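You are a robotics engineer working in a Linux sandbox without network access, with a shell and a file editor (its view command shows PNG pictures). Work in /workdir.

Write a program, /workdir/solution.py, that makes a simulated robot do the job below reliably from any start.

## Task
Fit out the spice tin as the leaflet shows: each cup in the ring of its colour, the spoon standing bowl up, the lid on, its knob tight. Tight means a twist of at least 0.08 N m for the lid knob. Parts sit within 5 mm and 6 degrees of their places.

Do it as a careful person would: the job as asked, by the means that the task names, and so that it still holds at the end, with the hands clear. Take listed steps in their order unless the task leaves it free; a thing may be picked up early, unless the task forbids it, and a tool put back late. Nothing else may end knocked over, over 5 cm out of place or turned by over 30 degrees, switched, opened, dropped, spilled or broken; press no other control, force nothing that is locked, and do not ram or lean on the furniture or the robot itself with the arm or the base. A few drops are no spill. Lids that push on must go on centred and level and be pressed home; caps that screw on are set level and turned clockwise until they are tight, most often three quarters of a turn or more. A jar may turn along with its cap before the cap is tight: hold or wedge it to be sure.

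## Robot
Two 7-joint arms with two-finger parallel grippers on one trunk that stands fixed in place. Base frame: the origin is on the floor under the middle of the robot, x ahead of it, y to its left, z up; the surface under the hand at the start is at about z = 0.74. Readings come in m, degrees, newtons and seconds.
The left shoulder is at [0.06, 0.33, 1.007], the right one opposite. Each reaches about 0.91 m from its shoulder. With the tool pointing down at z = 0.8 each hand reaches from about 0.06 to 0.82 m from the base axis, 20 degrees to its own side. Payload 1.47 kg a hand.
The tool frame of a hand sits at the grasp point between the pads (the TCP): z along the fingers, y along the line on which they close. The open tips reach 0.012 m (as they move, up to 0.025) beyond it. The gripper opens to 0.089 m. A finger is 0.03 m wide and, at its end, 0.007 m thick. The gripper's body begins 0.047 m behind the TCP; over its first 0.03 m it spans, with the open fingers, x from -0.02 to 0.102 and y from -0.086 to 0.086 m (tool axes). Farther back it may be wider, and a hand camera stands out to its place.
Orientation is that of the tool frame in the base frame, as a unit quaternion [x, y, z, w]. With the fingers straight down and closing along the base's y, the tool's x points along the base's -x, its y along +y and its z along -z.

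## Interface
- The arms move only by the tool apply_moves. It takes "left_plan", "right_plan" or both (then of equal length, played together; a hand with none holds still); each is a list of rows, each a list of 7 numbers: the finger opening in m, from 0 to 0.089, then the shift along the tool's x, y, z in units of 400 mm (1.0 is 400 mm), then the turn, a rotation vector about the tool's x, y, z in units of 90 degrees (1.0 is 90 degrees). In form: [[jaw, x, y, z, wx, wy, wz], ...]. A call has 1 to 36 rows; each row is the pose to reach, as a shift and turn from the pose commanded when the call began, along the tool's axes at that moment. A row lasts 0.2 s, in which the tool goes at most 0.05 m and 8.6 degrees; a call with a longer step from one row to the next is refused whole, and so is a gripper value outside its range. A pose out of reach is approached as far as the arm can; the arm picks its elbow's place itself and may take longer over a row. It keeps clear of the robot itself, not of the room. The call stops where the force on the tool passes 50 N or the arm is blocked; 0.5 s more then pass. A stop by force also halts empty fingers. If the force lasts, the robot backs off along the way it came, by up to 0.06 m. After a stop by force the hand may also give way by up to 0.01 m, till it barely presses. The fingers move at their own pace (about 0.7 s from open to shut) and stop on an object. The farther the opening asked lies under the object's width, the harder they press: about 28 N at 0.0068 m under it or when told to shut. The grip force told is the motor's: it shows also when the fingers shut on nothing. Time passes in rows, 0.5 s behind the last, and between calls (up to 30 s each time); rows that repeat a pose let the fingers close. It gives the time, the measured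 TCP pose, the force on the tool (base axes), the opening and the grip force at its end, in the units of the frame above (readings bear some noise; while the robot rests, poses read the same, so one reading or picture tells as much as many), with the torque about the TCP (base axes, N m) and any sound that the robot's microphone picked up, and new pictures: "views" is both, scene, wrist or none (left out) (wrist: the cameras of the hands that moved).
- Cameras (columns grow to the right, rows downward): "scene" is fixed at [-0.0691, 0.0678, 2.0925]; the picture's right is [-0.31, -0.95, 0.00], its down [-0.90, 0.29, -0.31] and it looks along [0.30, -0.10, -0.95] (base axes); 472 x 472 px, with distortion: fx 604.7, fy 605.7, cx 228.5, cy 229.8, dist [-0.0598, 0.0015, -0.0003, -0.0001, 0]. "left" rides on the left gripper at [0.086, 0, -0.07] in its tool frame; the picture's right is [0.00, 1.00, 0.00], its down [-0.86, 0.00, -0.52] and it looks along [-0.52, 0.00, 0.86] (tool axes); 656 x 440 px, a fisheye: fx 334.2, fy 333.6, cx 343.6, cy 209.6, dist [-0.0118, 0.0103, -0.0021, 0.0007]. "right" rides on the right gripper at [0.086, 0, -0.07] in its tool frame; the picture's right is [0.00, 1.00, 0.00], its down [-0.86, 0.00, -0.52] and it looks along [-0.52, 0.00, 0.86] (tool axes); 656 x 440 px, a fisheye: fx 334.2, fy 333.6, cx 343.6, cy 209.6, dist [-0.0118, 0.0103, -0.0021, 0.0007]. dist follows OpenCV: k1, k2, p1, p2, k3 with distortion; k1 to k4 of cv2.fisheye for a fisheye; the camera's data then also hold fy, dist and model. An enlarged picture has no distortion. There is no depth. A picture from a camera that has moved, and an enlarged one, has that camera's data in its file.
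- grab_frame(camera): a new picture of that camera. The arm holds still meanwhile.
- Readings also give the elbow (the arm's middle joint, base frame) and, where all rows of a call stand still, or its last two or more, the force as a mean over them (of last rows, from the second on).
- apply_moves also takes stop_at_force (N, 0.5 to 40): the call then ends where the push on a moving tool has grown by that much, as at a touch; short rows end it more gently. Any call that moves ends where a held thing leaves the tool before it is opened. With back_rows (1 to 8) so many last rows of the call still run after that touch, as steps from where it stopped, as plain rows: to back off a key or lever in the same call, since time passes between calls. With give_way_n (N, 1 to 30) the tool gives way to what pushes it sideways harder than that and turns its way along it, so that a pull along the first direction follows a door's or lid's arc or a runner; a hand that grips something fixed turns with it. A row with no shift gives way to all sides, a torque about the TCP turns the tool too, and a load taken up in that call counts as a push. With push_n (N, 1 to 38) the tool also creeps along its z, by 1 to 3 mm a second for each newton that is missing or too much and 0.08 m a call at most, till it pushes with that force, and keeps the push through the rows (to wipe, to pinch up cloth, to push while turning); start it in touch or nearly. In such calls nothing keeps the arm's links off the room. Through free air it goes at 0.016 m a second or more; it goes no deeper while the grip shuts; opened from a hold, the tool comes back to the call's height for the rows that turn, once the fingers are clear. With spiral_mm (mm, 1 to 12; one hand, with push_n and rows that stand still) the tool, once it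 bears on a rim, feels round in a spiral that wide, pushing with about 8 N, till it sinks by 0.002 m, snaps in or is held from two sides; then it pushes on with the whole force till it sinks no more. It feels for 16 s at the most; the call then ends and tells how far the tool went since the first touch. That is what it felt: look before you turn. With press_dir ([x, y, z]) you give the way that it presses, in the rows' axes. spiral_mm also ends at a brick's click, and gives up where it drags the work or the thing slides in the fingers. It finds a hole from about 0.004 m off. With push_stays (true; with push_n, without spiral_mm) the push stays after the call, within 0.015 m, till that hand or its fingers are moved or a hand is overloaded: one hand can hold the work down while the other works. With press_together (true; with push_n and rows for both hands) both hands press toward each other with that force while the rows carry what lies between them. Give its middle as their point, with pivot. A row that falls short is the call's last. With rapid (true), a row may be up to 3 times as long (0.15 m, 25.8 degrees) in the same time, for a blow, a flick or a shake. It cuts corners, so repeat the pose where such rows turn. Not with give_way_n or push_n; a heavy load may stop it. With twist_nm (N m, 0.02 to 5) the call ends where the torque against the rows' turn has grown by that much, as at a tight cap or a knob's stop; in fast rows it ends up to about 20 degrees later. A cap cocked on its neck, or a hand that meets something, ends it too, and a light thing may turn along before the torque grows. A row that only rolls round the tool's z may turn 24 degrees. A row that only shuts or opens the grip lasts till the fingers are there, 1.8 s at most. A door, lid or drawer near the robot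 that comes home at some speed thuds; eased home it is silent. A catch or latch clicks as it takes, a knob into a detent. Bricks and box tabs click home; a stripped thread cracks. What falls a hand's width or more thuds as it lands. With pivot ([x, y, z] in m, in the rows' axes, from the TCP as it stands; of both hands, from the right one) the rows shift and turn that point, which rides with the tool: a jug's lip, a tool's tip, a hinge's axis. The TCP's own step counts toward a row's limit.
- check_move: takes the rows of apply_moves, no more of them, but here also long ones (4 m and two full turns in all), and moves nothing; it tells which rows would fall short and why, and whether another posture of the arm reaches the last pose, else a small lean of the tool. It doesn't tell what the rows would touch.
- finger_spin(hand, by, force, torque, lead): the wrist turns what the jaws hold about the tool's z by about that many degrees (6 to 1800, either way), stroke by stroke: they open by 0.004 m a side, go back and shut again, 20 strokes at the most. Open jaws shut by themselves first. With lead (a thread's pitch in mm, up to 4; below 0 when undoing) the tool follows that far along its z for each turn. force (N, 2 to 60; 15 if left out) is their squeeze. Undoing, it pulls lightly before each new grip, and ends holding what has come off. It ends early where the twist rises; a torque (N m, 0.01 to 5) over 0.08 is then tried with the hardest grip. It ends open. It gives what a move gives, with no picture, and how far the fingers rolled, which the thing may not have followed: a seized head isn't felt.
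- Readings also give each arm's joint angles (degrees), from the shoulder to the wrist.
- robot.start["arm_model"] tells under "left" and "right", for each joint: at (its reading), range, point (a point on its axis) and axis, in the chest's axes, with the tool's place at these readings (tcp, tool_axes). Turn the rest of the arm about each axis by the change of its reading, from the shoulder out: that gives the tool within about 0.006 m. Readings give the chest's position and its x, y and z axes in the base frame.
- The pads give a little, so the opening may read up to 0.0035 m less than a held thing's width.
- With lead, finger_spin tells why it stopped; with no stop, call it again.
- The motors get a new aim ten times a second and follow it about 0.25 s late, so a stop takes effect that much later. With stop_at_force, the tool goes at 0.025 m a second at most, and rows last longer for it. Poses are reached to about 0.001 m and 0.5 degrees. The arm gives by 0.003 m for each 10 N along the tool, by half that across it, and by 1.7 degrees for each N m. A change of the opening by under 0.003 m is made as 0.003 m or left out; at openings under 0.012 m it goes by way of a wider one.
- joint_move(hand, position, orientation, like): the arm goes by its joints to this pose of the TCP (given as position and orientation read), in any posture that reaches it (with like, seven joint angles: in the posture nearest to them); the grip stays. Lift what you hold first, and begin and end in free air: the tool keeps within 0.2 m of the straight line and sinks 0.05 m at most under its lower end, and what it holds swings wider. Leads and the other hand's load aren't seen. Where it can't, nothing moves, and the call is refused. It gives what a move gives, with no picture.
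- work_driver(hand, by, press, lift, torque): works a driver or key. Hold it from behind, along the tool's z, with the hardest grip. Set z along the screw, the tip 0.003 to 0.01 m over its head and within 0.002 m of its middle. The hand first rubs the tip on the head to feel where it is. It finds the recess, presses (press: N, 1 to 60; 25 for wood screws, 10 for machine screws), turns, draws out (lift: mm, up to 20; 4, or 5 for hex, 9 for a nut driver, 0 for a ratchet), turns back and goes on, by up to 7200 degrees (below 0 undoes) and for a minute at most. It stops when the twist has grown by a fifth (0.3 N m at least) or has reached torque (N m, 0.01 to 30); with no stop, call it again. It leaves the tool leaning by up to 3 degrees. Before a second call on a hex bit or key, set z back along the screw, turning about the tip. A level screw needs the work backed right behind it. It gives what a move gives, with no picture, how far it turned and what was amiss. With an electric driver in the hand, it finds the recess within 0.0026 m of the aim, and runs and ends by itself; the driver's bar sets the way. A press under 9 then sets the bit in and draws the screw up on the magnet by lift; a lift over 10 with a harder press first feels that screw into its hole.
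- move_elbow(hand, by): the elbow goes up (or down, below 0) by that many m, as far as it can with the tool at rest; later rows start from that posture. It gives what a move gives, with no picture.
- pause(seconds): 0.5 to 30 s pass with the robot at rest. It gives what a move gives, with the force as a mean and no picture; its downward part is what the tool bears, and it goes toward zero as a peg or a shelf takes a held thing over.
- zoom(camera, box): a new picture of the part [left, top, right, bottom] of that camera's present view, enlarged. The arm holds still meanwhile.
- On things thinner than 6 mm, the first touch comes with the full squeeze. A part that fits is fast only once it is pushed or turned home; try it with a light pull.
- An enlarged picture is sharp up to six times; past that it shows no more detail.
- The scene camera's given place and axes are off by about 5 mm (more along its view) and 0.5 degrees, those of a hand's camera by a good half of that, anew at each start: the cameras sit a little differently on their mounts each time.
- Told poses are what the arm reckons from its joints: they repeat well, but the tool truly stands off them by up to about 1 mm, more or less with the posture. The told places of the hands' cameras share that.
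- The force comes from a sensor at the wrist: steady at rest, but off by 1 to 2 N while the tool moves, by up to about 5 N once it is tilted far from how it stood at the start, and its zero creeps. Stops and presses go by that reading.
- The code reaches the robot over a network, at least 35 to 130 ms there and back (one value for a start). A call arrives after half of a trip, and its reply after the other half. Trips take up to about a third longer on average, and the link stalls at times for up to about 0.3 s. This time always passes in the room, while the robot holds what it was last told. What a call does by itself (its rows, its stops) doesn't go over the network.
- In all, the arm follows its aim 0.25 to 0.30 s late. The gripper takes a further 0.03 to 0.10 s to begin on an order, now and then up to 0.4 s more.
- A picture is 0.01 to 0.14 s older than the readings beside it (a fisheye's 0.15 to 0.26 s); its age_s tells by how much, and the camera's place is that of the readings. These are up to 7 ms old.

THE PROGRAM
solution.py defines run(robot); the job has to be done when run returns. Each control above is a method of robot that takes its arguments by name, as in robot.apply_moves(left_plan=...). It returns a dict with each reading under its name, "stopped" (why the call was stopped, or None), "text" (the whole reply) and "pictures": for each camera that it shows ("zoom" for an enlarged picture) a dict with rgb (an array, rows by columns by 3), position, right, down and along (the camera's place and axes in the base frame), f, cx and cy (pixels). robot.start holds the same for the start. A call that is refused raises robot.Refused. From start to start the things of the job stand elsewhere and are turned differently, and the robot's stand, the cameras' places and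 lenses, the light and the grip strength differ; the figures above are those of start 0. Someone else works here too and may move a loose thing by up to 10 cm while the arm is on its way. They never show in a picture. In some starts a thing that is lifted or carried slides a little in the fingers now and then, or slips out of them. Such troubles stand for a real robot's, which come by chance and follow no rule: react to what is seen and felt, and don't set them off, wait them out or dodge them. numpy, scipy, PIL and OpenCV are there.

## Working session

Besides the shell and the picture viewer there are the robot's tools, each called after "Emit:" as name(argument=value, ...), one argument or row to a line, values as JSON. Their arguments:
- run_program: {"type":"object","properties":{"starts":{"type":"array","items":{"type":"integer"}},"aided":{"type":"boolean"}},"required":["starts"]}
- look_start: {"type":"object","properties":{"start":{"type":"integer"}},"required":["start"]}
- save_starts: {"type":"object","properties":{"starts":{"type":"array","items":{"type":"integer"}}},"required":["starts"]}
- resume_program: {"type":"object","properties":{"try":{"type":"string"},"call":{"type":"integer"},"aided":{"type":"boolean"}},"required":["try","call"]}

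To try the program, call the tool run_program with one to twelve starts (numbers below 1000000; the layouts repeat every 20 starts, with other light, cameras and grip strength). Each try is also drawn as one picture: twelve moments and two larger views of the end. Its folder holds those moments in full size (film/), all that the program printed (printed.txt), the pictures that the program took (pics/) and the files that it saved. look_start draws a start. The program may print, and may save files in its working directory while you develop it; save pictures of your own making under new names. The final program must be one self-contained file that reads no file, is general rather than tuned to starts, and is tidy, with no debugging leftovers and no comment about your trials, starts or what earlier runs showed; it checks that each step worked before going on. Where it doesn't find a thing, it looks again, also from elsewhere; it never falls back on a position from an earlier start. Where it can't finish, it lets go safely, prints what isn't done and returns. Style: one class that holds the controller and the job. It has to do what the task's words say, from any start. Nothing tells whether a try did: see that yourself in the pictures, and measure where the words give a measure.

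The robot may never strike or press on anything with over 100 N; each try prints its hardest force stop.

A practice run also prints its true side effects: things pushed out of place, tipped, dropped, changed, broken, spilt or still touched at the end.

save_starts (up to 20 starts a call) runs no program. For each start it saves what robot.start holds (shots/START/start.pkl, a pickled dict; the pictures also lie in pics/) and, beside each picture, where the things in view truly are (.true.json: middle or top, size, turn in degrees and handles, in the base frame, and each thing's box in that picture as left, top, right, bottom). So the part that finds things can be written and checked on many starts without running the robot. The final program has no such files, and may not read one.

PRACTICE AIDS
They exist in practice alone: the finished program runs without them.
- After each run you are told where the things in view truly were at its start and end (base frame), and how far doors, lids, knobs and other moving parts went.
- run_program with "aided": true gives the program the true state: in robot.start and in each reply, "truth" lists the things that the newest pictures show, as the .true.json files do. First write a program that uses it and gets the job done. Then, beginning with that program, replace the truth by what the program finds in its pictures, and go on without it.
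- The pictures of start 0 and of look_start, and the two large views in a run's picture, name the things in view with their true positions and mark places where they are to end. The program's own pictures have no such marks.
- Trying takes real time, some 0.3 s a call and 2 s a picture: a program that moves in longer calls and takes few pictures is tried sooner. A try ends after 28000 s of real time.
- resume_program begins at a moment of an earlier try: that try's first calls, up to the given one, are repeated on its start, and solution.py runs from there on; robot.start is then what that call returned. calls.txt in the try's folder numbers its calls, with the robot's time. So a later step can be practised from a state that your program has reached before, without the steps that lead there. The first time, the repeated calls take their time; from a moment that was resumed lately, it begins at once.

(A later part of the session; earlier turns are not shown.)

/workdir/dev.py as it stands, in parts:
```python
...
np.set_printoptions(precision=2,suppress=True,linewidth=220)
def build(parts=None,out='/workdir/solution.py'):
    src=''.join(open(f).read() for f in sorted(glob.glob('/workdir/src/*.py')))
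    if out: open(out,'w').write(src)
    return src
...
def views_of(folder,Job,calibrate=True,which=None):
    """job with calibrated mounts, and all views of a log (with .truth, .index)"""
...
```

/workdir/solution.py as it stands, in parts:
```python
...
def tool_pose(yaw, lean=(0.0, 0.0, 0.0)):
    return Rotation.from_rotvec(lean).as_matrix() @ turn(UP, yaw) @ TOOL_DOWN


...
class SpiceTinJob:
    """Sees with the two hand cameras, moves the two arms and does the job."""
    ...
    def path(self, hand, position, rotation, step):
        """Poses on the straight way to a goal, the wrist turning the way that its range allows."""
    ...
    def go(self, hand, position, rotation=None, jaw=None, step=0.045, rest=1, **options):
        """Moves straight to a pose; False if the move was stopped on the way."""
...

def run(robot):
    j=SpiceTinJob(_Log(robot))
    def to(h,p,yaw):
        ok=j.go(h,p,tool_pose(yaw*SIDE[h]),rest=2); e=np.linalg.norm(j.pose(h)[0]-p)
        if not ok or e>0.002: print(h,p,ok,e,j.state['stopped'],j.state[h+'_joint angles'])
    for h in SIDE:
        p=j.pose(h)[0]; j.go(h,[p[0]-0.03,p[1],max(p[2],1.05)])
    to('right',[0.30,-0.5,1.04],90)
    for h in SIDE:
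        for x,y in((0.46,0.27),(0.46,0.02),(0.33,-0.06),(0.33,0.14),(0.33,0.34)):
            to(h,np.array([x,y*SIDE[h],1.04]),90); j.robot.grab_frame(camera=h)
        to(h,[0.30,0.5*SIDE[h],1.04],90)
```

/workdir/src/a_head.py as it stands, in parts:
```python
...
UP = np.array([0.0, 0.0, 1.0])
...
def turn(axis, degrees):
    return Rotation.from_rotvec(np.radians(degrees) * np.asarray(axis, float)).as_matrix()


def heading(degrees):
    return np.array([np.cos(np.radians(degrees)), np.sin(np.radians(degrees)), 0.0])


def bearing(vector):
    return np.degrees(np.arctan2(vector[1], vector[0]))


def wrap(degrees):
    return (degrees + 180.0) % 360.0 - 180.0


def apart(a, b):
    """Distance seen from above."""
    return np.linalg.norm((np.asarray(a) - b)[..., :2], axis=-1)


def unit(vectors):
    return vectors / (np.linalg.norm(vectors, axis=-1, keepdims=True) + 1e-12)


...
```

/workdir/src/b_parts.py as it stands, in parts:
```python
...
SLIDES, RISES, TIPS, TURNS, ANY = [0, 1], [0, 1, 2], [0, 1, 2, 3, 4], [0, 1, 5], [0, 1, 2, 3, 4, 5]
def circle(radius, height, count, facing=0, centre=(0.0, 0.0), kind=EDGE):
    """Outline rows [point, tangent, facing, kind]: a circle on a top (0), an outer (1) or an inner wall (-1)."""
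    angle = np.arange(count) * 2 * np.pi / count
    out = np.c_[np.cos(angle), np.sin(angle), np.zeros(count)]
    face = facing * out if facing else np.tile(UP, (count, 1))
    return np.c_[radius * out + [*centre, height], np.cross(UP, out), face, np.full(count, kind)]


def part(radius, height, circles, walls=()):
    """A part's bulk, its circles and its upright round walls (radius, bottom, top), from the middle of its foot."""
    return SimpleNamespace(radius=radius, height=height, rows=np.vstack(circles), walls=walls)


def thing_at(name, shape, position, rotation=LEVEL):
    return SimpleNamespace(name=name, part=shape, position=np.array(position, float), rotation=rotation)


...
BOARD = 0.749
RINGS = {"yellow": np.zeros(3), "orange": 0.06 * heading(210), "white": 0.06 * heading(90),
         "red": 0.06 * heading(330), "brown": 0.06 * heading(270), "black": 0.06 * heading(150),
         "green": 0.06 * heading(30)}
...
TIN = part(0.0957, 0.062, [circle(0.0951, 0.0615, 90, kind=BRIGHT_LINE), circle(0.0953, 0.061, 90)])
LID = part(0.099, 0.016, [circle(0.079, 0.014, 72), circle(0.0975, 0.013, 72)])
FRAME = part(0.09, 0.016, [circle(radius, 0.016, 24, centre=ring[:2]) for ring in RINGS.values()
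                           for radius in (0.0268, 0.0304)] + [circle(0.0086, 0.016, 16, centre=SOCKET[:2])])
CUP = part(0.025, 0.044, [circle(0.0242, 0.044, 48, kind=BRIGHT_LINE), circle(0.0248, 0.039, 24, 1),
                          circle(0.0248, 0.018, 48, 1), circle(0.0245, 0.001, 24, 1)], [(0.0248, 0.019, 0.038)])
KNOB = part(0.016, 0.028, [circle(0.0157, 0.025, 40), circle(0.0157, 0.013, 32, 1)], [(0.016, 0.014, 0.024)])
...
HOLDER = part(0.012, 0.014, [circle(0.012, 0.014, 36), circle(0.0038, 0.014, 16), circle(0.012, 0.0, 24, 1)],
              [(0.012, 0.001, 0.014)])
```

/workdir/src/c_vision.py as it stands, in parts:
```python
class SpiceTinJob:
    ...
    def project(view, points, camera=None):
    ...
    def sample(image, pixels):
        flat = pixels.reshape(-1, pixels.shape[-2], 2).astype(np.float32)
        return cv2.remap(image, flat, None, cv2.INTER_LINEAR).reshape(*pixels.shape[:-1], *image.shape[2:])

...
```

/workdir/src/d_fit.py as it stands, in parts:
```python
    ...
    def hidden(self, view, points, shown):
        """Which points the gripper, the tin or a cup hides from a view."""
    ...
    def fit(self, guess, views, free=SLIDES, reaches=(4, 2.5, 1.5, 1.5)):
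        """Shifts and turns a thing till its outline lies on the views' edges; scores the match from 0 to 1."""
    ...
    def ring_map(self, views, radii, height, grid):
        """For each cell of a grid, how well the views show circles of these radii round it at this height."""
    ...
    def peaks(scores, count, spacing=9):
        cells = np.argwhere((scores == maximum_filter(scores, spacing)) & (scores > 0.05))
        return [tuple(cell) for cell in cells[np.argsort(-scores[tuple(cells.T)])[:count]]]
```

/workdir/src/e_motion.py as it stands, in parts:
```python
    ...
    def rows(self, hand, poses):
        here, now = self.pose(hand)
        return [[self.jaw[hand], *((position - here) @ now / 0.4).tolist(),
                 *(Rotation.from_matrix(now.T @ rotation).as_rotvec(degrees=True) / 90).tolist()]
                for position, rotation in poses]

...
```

```bash
cd /workdir && python3 - <<'E'
s=open('/workdir/src/b_parts.py').read()
s=s.rstrip('\n')+'''
# Hues as log(red / green), log(green / blue) and log(brightest), in the order of RINGS.
RING_HUES = np.array([[0.27, 0.87, 5.2], [0.58, 0.49, 5.15], [0.04, 0.06, 5.3], [0.84, 0.25, 5.0],
                      [0.37, 0.27, 4.6], [0.15, 0.12, 4.2], [-0.08, 0.56, 4.8]])
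BAND_HUES = np.array([[0.35, 1.75, 4.8], [0.77, 0.96, 4.65], [0.15, 0.13, 4.75], [1.06, 0.49, 4.5],
                      [0.47, 0.47, 4.15], [0.25, 0.27, 3.65], [-0.15, 0.78, 4.35]])
HUE_SPREAD = np.array([0.1, 0.15, 0.3])
TABLE_GRID = np.stack(np.meshgrid(np.arange(0.15, 0.8, 0.001), np.arange(-0.65, 0.6, 0.001), indexing="ij"), -1)


'''
open('/workdir/src/b_parts.py','w').write(s)
E
cat >> src/d_fit.py <<'E'

    def hue(self, thing, rows, views):
        """The colour of a thing's surface at these points, or NaN where no view shows them."""
        points, facing = thing.position + rows[:, :3] @ thing.rotation.T, rows[:, 6:9] @ thing.rotation.T
        colours = []
        for view in views:
            seen = ~self.hidden(view, points, thing.name) & ((unit(view.position - points) * facing).sum(1) > 0.25)
            if seen.sum() > 5:
                colours.append(np.median(self.sample(view.rgb, self.project(view, points[seen])), axis=0))
        red, green, blue = np.log(np.median(colours, axis=0) + 8) if colours else [np.nan] * 3
        return np.array([red - green, green - blue, max(red, green, blue)])

    def band_misfits(self, cup, views):
        """How far a cup's band lies from each of the seven colours."""
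        hue = self.hue(cup, np.vstack([circle(0.0248, z, 36, 1) for z in (0.024, 0.028, 0.032)]), views)
        return np.nan_to_num(np.linalg.norm((hue - BAND_HUES) / HUE_SPREAD, axis=1), nan=6.0)

    def vacant(self, scores, radius):
        """Blanks a map of the table where known things leave no room for one of this radius."""
        for thing in self.things.values():
            scores[apart(TABLE_GRID, thing.position[:2]) < 0.9 * thing.part.radius + 0.8 * radius] = 0
        return scores

    def candidates(self, name, shape, views, radii, height, count):
        scores = self.vacant(self.ring_map(views, radii, BOARD + height, TABLE_GRID), shape.radius)
        return [thing_at(name, shape, [*TABLE_GRID[cell], BOARD]) for cell in self.peaks(scores, count)]

    def fit_cup(self, guess, views):
        """Fits a cup that stands upright or leans, as one does that stands on the board's edge."""
        cup = self.fit(guess, views, TIPS, (6, 4, 2.5, 1.5, 1.5))
        rim = guess.position + CUP.height * guess.rotation[:, 2]
        for direction in (0, 90, 180, 270) if cup.score < 0.62 else ():
            leaning = turn(heading(direction), 18)
            other = thing_at(guess.name, CUP, rim - 0.004 * UP - CUP.height * leaning[:, 2], leaning)
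            cup = max(cup, self.fit(other, views, TIPS, (6, 4, 2.5, 1.5, 1.5)), key=lambda thing: thing.score)
        return cup

    def find_cups(self, views, colours):
        cups = []
        fits = [self.fit_cup(guess, views) for guess in self.candidates("cup", CUP, views, [0.0242], 0.043, len(colours) + 3)]
        for cup in sorted(fits, key=lambda thing: -thing.score):
            if cup.score > 0.45 and all(apart(cup.position, other.position) > 0.035 for other in cups):
                cups.append(cup)
        if cups:
            columns = [list(RINGS).index(colour) for colour in colours]
            misfits = np.array([self.band_misfits(cup, views)[columns] for cup in cups])
            for row, column in zip(*linear_sum_assignment(misfits ** 2)):
                if misfits[row, column] < 5.5:
                    cups[row].name = colours[column]
                    self.things[colours[column]] = cups[row]

    def find_frame(self, views):
        """Finds the seven rings, then by their colours which way round the frame lies."""
        rings = self.ring_map(views, [0.0268, 0.0304], BOARD + FRAME.height, TABLE_GRID)
        guesses = []
        for yaw in range(0, 60, 3):
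            shifts = np.round(np.array(list(RINGS.values())) @ turn(UP, yaw).T * 1000).astype(int)
            scores = self.vacant(sum(np.roll(rings, -shift[:2], (0, 1)) for shift in shifts), 0.08)
            cell = np.unravel_index(scores.argmax(), scores.shape)
            guesses.append((scores[cell], yaw, cell))
        _, yaw, cell = max(guesses)
        frame = self.fit(thing_at("frame", FRAME, [*TABLE_GRID[cell], BOARD], turn(UP, yaw)), views, TURNS)

        def misfit(turned):
            hues = [self.hue(turned, circle(0.0286, 0.016, 24, centre=ring[:2]), views) for ring in RINGS.values()]
            return np.nansum(((hues - RING_HUES) / HUE_SPREAD) ** 2)

        return self.fit(min((thing_at("frame", FRAME, frame.position, turn(UP, 60 * k) @ frame.rotation)
                             for k in range(6)), key=misfit), views, TURNS)
E
cat > t4.py <<'E'
from dev import *
exec(build(out=None))
COL={'turmeric':'yellow','masala':'orange','salt':'white','chilli':'red','clove':'brown','peppercorn':'black','cardamom':'green'}
for r in sorted(glob.glob('runs/013_start1*')):
    j,vs=views_of(r,SpiceTinJob); T={}
    for v in vs: T.update(v.truth)
    vs=vs[2:]; line=r[-3:]; t0=time.time()
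    def best(name,sh,radii,h,count,tn):
        global line
        c=sorted([j.fit(g,vs) for g in j.candidates(name,sh,vs,radii,h,count)],key=lambda t:-t.score)
        j.things[name]=c[0]; line+=f' |{name} {apart(c[0].position,T[tn]["centre"])*1000:.1f} '+','.join(f'{t.score:.2f}' for t in c[:3])
    best('tin',TIN,[.0953],.061,3,'spice tin'); best('lid',LID,[.079,.0975],.0135,3,'spice tin lid')
    f=j.things['frame']=j.find_frame(vs); line+=f' |frame {apart(f.position,T["cup frame"]["centre"])*1000:.1f} {wrap(bearing(f.rotation[:,0])-90-T["cup frame"]["yaw"]):.1f} {f.score:.2f} |'
    j.find_cups(vs,list(RINGS))
    for n,k in COL.items():
        t=j.things.get(k); line+=f' {k[:3]} '+(f'{np.linalg.norm(t.position+t.rotation[:,2]*.022-T[n+" cup"]["centre"])*1000:.1f}/{t.score:.2f}' if t else 'MISSING')
    best('knob',KNOB,[.0157],.025,6,'lid knob'); best('holder',HOLDER,[.012,.004],.014,15,'spice spoon')
    print(line,f'{time.time()-t0:.0f}s',flush=True)
E
python3 t4.py
```

```text
100 |tin 0.8 0.55,0.16,0.15 |lid 3.4 0.81,0.34,0.33 |frame 0.2 0.0 0.73 | yel 2.2/0.75 ora 0.4/0.74 whi 0.3/0.71 red 0.6/0.65 bro 2.2/0.73 bla 1.7/0.65 gre 2.7/0.73 |knob 0.1 0.59,0.32,0.25 |holder 2.4 0.49,0.21,0.20 10s
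101 |tin 0.6 0.64,0.16,0.12 |lid 1.1 0.96,0.30,0.30 |frame 0.9 -0.3 0.56 | yel 1.3/0.82 ora 1.3/0.80 whi 0.6/0.66 red 0.9/0.78 bro 1.0/0.76 bla 1.3/0.79 gre 1.5/0.74 |knob 0.4 0.74,0.24,0.20 |holder 0.9 0.44,0.20,0.20 10s
102 |tin 1.1 0.62,0.16,0.12 |lid 1.9 0.95,0.34,0.34 |frame 2.4 0.1 0.56 | yel 1.3/0.77 ora 1.5/0.76 whi 1.5/0.66 red 1.2/0.78 bro 1.0/0.73 bla 1.4/0.86 gre 0.6/0.74 |knob 1.0 0.70,0.20,0.19 |holder 1.2 0.43,0.23,0.19 10s
103 |tin 0.9 0.65,0.16,0.12 |lid 0.7 0.86,0.33,0.29 |frame 0.8 0.2 0.73 | yel 1.0/0.79 ora 1.8/0.78 whi 1.0/0.67 red 1.0/0.77 bro 1.1/0.82 bla 1.4/0.82 gre 1.1/0.78 |knob 0.6 0.72,0.29,0.24 |holder 0.7 0.52,0.26,0.24 10s
104 |tin 0.8 0.68,0.14,0.12 |lid 1.2 0.84,0.33,0.27 |frame 0.4 0.0 0.74 | yel 1.2/0.78 ora 0.5/0.84 whi 1.6/0.64 red 0.6/0.84 bro 1.0/0.79 bla 0.7/0.79 gre 0.6/0.78 |knob 0.3 0.69,0.38,0.21 |holder 0.6 0.39,0.23,0.20 10s
105 |tin 0.9 0.56,0.18,0.14 |lid 1.2 0.93,0.30,0.29 |frame 0.4 0.2 0.68 | yel 1.4/0.64 ora 0.4/0.81 whi 0.9/0.72 red 1.5/0.77 bro 1.2/0.82 bla 1.0/0.82 gre 1.9/0.68 |knob 0.6 0.72,0.32,0.25 |holder 1.4 0.42,0.23,0.22 10s
106 |tin 0.4 0.66,0.13,0.13 |lid 2.1 0.81,0.28,0.26 |frame 0.9 0.1 0.72 | yel 1.0/0.73 ora 1.2/0.78 whi 0.9/0.69 red 2.3/0.74 bro 1.9/0.66 bla 2.2/0.69 gre 1.5/0.79 |knob 1.0 0.56,0.29,0.25 |holder 1.5 0.44,0.22,0.20 11s
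107 |tin 0.4 0.61,0.15,0.11 |lid 1.1 0.89,0.31,0.29 |frame 0.5 0.5 0.59 | yel 0.9/0.68 ora 0.3/0.72 whi 1.2/0.62 red 0.6/0.65 bro 0.7/0.69 bla 1.1/0.67 gre 0.7/0.72 |knob 0.6 0.64,0.28,0.22 |holder 0.2 0.42,0.22,0.22 10s
109 |tin 1.4 0.69,0.16,0.15 |lid 1.1 0.88,0.31,0.29 |frame 1.8 0.0 0.73 | yel 0.8/0.73 ora 2.1/0.78 whi 2.0/0.73 red 1.8/0.85 bro 1.9/0.78 bla 1.6/0.82 gre 1.2/0.76 |knob 1.8 0.63,0.39,0.24 |holder 0.9 0.41,0.20,0.20 10s
112 |tin 1.0 0.67,0.17,0.15 |lid 1.9 0.90,0.33,0.31 |frame 1.6 0.3 0.67 | yel 1.8/0.79 ora 1.1/0.75 whi 1.8/0.65 red 1.0/0.85 bro 0.6/0.84 bla 0.9/0.80 gre 0.8/0.76 |knob 1.3 0.70,0.22,0.17 |holder 1.0 0.46,0.16,0.15 11s
115 |tin 0.7 0.66,0.18,0.14 |lid 1.0 0.96,0.34,0.33 |frame 0.6 -0.1 0.63 | yel 1.2/0.75 ora 2.1/0.79 whi 0.6/0.74 red 1.9/0.83 bro 0.9/0.78 bla 1.4/0.87 gre 1.8/0.77 |knob 0.8 0.61,0.36,0.23 |holder 1.0 0.42,0.21,0.20 11s
116 |tin 0.7 0.65,0.15,0.15 |lid 0.8 0.93,0.30,0.30 |frame 0.9 -0.2 0.62 | yel 0.7/0.80 ora 1.7/0.79 whi 2.5/0.68 red 1.4/0.78 bro 0.8/0.80 bla 1.1/0.82 gre 1.1/0.83 |knob 1.5 0.50,0.20,0.19 |holder 1.1 0.53,0.19,0.19 15s
```

```bash
cd /workdir && python3 - <<'E'
from dev import *
src=build(out=None)+'''
def run(robot):
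    j=SpiceTinJob(robot)
    j.go('left',[0.30,0.5,1.04],tool_pose(90)); j.go('right',[0.30,-0.5,1.04],tool_pose(-90))
    first=True
    def chk(h,p,yaw,lean=0):
        nonlocal first
        R=tool_pose(yaw,[0,-np.radians(lean),0]); p=np.array(p)
        poses=j.path(h,p-R[:,2]*0.09,R,0.045); poses=poses[::3]+[poses[-1],(p,R)]
        o=robot.check_move(**{h+'_plan':j.rows(h,poses)})
        if first: print(o.keys()); first=False
        print(h,p,yaw,lean,len(poses),o['text'].replace('\\n',' / ')[:330])
    for h,p,yaw,lean in(('left',[.233,.327,.797],180,22),('left',[.233,.327,.797],90,22),('left',[.233,.327,.797],180,10),('left',[.233,.327,.797],180,0),('left',[.233,.327,.797],45,0),('right',[.233,.327,.797],180,22),('left',[.233,.241,.797],180,20),('right',[.233,.241,.797],180,20),
        ('left',[.233,-.042,.797],180,20),('right',[.233,-.042,.797],180,20),('right',[.233,-.042,.797],-90,20),('right',[.233,-.042,.797],0,0),('left',[.233,.084,.797],180,22),
        ('left',[.606,-.11,.774],60,0),('left',[.606,-.11,.86],60,0),('left',[.63,-.11,.80],60,0),('left',[.65,-.11,.80],60,0),('right',[.658,.02,.80],-150,0),('right',[.55,.02,.80],30,0),('right',[.55,.02,.80],15,0)):
        chk(h,p,yaw,lean)
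'''
open('/workdir/solution.py','w').write(src)
E
```

```text
(no output)
```

Emit:
run_program(
  starts=[104],
  aided=true,
)

```text
start 104: the program ran to its end; ended at 15 s after 23 calls; force stops 0; side effects: none; picture: runs/014_start104/film.png
truly, at the start (base frame, m): cup frame middle [0.456, 0.23, 0.757], turned -90.0 degrees; turmeric cup middle [0.257, -0.191, 0.771], turned -124.0 degrees; chilli cup middle [0.294, 0.078, 0.771], turned -90.0 degrees; cardamom cup middle [0.256, -0.293, 0.771], turned -146.0 degrees; salt cup middle [0.242, 0.327, 0.769], turned -56.0 degrees; peppercorn cup middle [0.294, -0.01, 0.771], turned -90.0 degrees; masala cup middle [0.273, 0.163, 0.771], turned 57.0 degrees; clove cup middle [0.294, -0.098, 0.771], turned -90.0 degrees; spice spoon middle [0.361, -0.135, 0.777], turned -90.0 degrees; spice tin lid middle [0.456, -0.255, 0.763], turned -90.0 degrees; lid knob middle [0.361, 0.118, 0.763], turned -90.0 degrees; spice tin middle [0.456, -0.01, 0.78], turned -90.0 degrees; spice board middle [0.406, -0.01, 0.751], turned -90.0 degrees; yellow napkin middle [0.576, 0.515, 0.756], its own corners [[0.616, 0.55, 0.741], [0.66, 0.447, 0.75], [0.582, 0.386, 0.741], [0.443, 0.623, 0.741]], 34% lying open; spice tin leaflet middle [0.755, -0.029, 0.873], turned -87.0 degrees
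truly, at the end (base frame, m): cup frame middle [0.456, 0.23, 0.757], turned -90.0 degrees; turmeric cup middle [0.257, -0.191, 0.771], turned -124.0 degrees; chilli cup middle [0.294, 0.078, 0.771], turned -90.0 degrees; cardamom cup middle [0.256, -0.293, 0.771], turned -146.0 degrees; salt cup middle [0.242, 0.327, 0.769], turned -56.0 degrees; peppercorn cup middle [0.294, -0.01, 0.771], turned -90.0 degrees; masala cup middle [0.273, 0.163, 0.771], turned 57.0 degrees; clove cup middle [0.294, -0.098, 0.771], turned -90.0 degrees; spice spoon middle [0.361, -0.135, 0.777], turned -90.0 degrees; spice tin lid middle [0.456, -0.255, 0.763], turned -90.0 degrees; lid knob middle [0.361, 0.118, 0.763], turned -90.0 degrees; yellow napkin middle [0.576, 0.515, 0.756], its own corners [[0.616, 0.55, 0.741], [0.66, 0.447, 0.75], [0.582, 0.386, 0.741], [0.443, 0.623, 0.741]], 34% lying open
3 0.327 0.797] 90 22 5 left hand would fall short: row 3, 4, 5 (row 3: the arm would meet the robot's body; short by 0.023 m and 2.0 degrees; no clear posture reaches the last pose from here; it does with the tool turned by [-10.0, 11.0, -4.0] degrees about the base axes)
left [0.233 0.327 0.797] 180 10 8 left hand would fall short: row 8 (row 8: joint 2, 4 at its end (1 is at the shoulder); short by 0.08 m and 0.0 degrees; another posture of the arm reaches the last pose)
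left [0.233 0.327 0.797] 180 0 7 every row is in reach
left [0.233 0.327 0.797] 45 0 5 every row is in reach
right [0.233 0.327 0.797] 180 22 10 right hand would fall short: row 7, 8, 9, 10 (row 7: the arm would meet the other arm; short by 0.041 m and 4.0 degrees; no clear posture reaches the last pose from here; it does with the tool turned by [0.0, 15.0, 0.0] degrees about the base axes)
left [0.233 0.241 0.797] 180 20 8 left hand would fall short: row 5, 6, 7, 8 (row 5: the arm would meet the robot's body; short by 0.009 m and 2.0 degrees; another posture of the arm reaches the last pose)
right [0.233 0.241 0.797] 180 20 9 right hand would fall short: row 7, 8, 9 (row 7: the arm would meet the other arm; short by 0.017 m and 2.0 degrees; no clear posture reaches the last pose from here; it does with the tool turned by [14.0, 0.0, 5.0] degrees about the base axes)
left [ 0.233 -0.042  0.797] 180 20 8 every row is in reach
right [ 0.233 -0.042  0.797] 180 20 8 every row is in reach
right [ 0.233 -0.042  0.797] -90 20 7 every row is in reach
right [ 0.233 -0.042  0.797] 0 0 7 every row is in reach
left [0.233 0.084 0.797] 180 22 8 every row is in reach
left [ 0.606 -0.11   0.774] 60 0 9 every row is in reach
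left [ 0.606 -0.11   0.86 ] 60 0 9 left hand would fall short: row 7 (row 7: the arm is stretched; short by 0.005 m and 0.0 degrees; another posture of the arm reaches the last pose)
left [ 0.63 -0.11  0.8 ] 60 0 9 left hand would fall short: row 7, 8 (row 7: the arm is stretched; short by 0.009 m and 0.0 degrees; another posture of the arm reaches the last pose)
left [ 0.65 -0.11  0.8 ] 60 0 9 left hand would fall short: row 7, 8, 9 (row 7: the arm is stretched; short by 0.028 m and 1.0 degrees; no clear posture reaches the last pose from here; it does with the tool turned by [-8.0, -13.0, 0.0] degrees about the base axes)
right [0.658 0.02  0.8  ] -150 0 8 every row is in reach
right [0.55 0.02 0.8 ] 30 0 8 every row is in reach
right [0.55 0.02 0.8 ] 15 0 8 every row is in reach
```

```bash
cd /workdir && head -c 3200 runs/014_start104/printed.txt
```

```text
dict_keys(['stopped', 'text', 'left hand would fall short', 'truth', 'pictures'])
left [0.233 0.327 0.797] 180 22 8 left hand would fall short: row 5, 6, 7, 8 (row 5: the arm would meet the robot's body; short by 0.014 m and 5.0 degrees; no clear posture reaches the last pose from here; it does with the tool turned by [-10.0, 11.0, -4.0] degrees about the base axes)
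left [0.233 0.327 0.797] 90 22 5 left hand would fall short: row 3, 4, 5 (row 3: the arm would meet the robot's body; short by 0.023 m and 2.0 degrees; no clear posture reaches the last pose from here; it does with the tool turned by [-10.0, 11.0, -4.0] degrees about the base axes)
left [0.233 0.327 0.797] 180 10 8 left hand would fall short: row 8 (row 8: joint 2, 4 at its end (1 is at the shoulder); short by 0.08 m and 0.0 degrees; another posture of the arm reaches the last pose)
left [0.233 0.327 0.797] 180 0 7 every row is in reach
left [0.233 0.327 0.797] 45 0 5 every row is in reach
right [0.233 0.327 0.797] 180 22 10 right hand would fall short: row 7, 8, 9, 10 (row 7: the arm would meet the other arm; short by 0.041 m and 4.0 degrees; no clear posture reaches the last pose from here; it does with the tool turned by [0.0, 15.0, 0.0] degrees about the base axes)
left [0.233 0.241 0.797] 180 20 8 left hand would fall short: row 5, 6, 7, 8 (row 5: the arm would meet the robot's body; short by 0.009 m and 2.0 degrees; another posture of the arm reaches the last pose)
right [0.233 0.241 0.797] 180 20 9 right hand would fall short: row 7, 8, 9 (row 7: the arm would meet the other arm; short by 0.017 m and 2.0 degrees; no clear posture reaches the last pose from here; it does with the tool turned by [14.0, 0.0, 5.0] degrees about the base axes)
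left [ 0.233 -0.042  0.797] 180 20 8 every row is in reach
right [ 0.233 -0.042  0.797] 180 20 8 every row is in reach
right [ 0.233 -0.042  0.797] -90 20 7 every row is in reach
right [ 0.233 -0.042  0.797] 0 0 7 every row is in reach
left [0.233 0.084 0.797] 180 22 8 every row is in reach
left [ 0.606 -0.11   0.774] 60 0 9 every row is in reach
left [ 0.606 -0.11   0.86 ] 60 0 9 left hand would fall short: row 7 (row 7: the arm is stretched; short by 0.005 m and 0.0 degrees; another posture of the arm reaches the last pose)
left [ 0.63 -0.11  0.8 ] 60 0 9 left hand would fall short: row 7, 8 (row 7: the arm is stretched; short by 0.009 m and 0.0 degrees; another posture of the arm reaches the last pose)
left [ 0.65 -0.11  0.8 ] 60 0 9 left hand would fall short: row 7, 8, 9 (row 7: the arm is stretched; short by 0.028 m and 1.0 degrees; no clear posture reaches the last pose from here; it does with the tool turned by [-8.0, -13.0, 0.0] degrees about the base axes)
right [0.658 0.02  0.8  ] -150 0 8 every row is in reach
right [0.55 0.02 0.8 ] 30 0 8 every row is in reach
right [0.55 0.02 0.8 ] 15 0 8 every row is in reach
```

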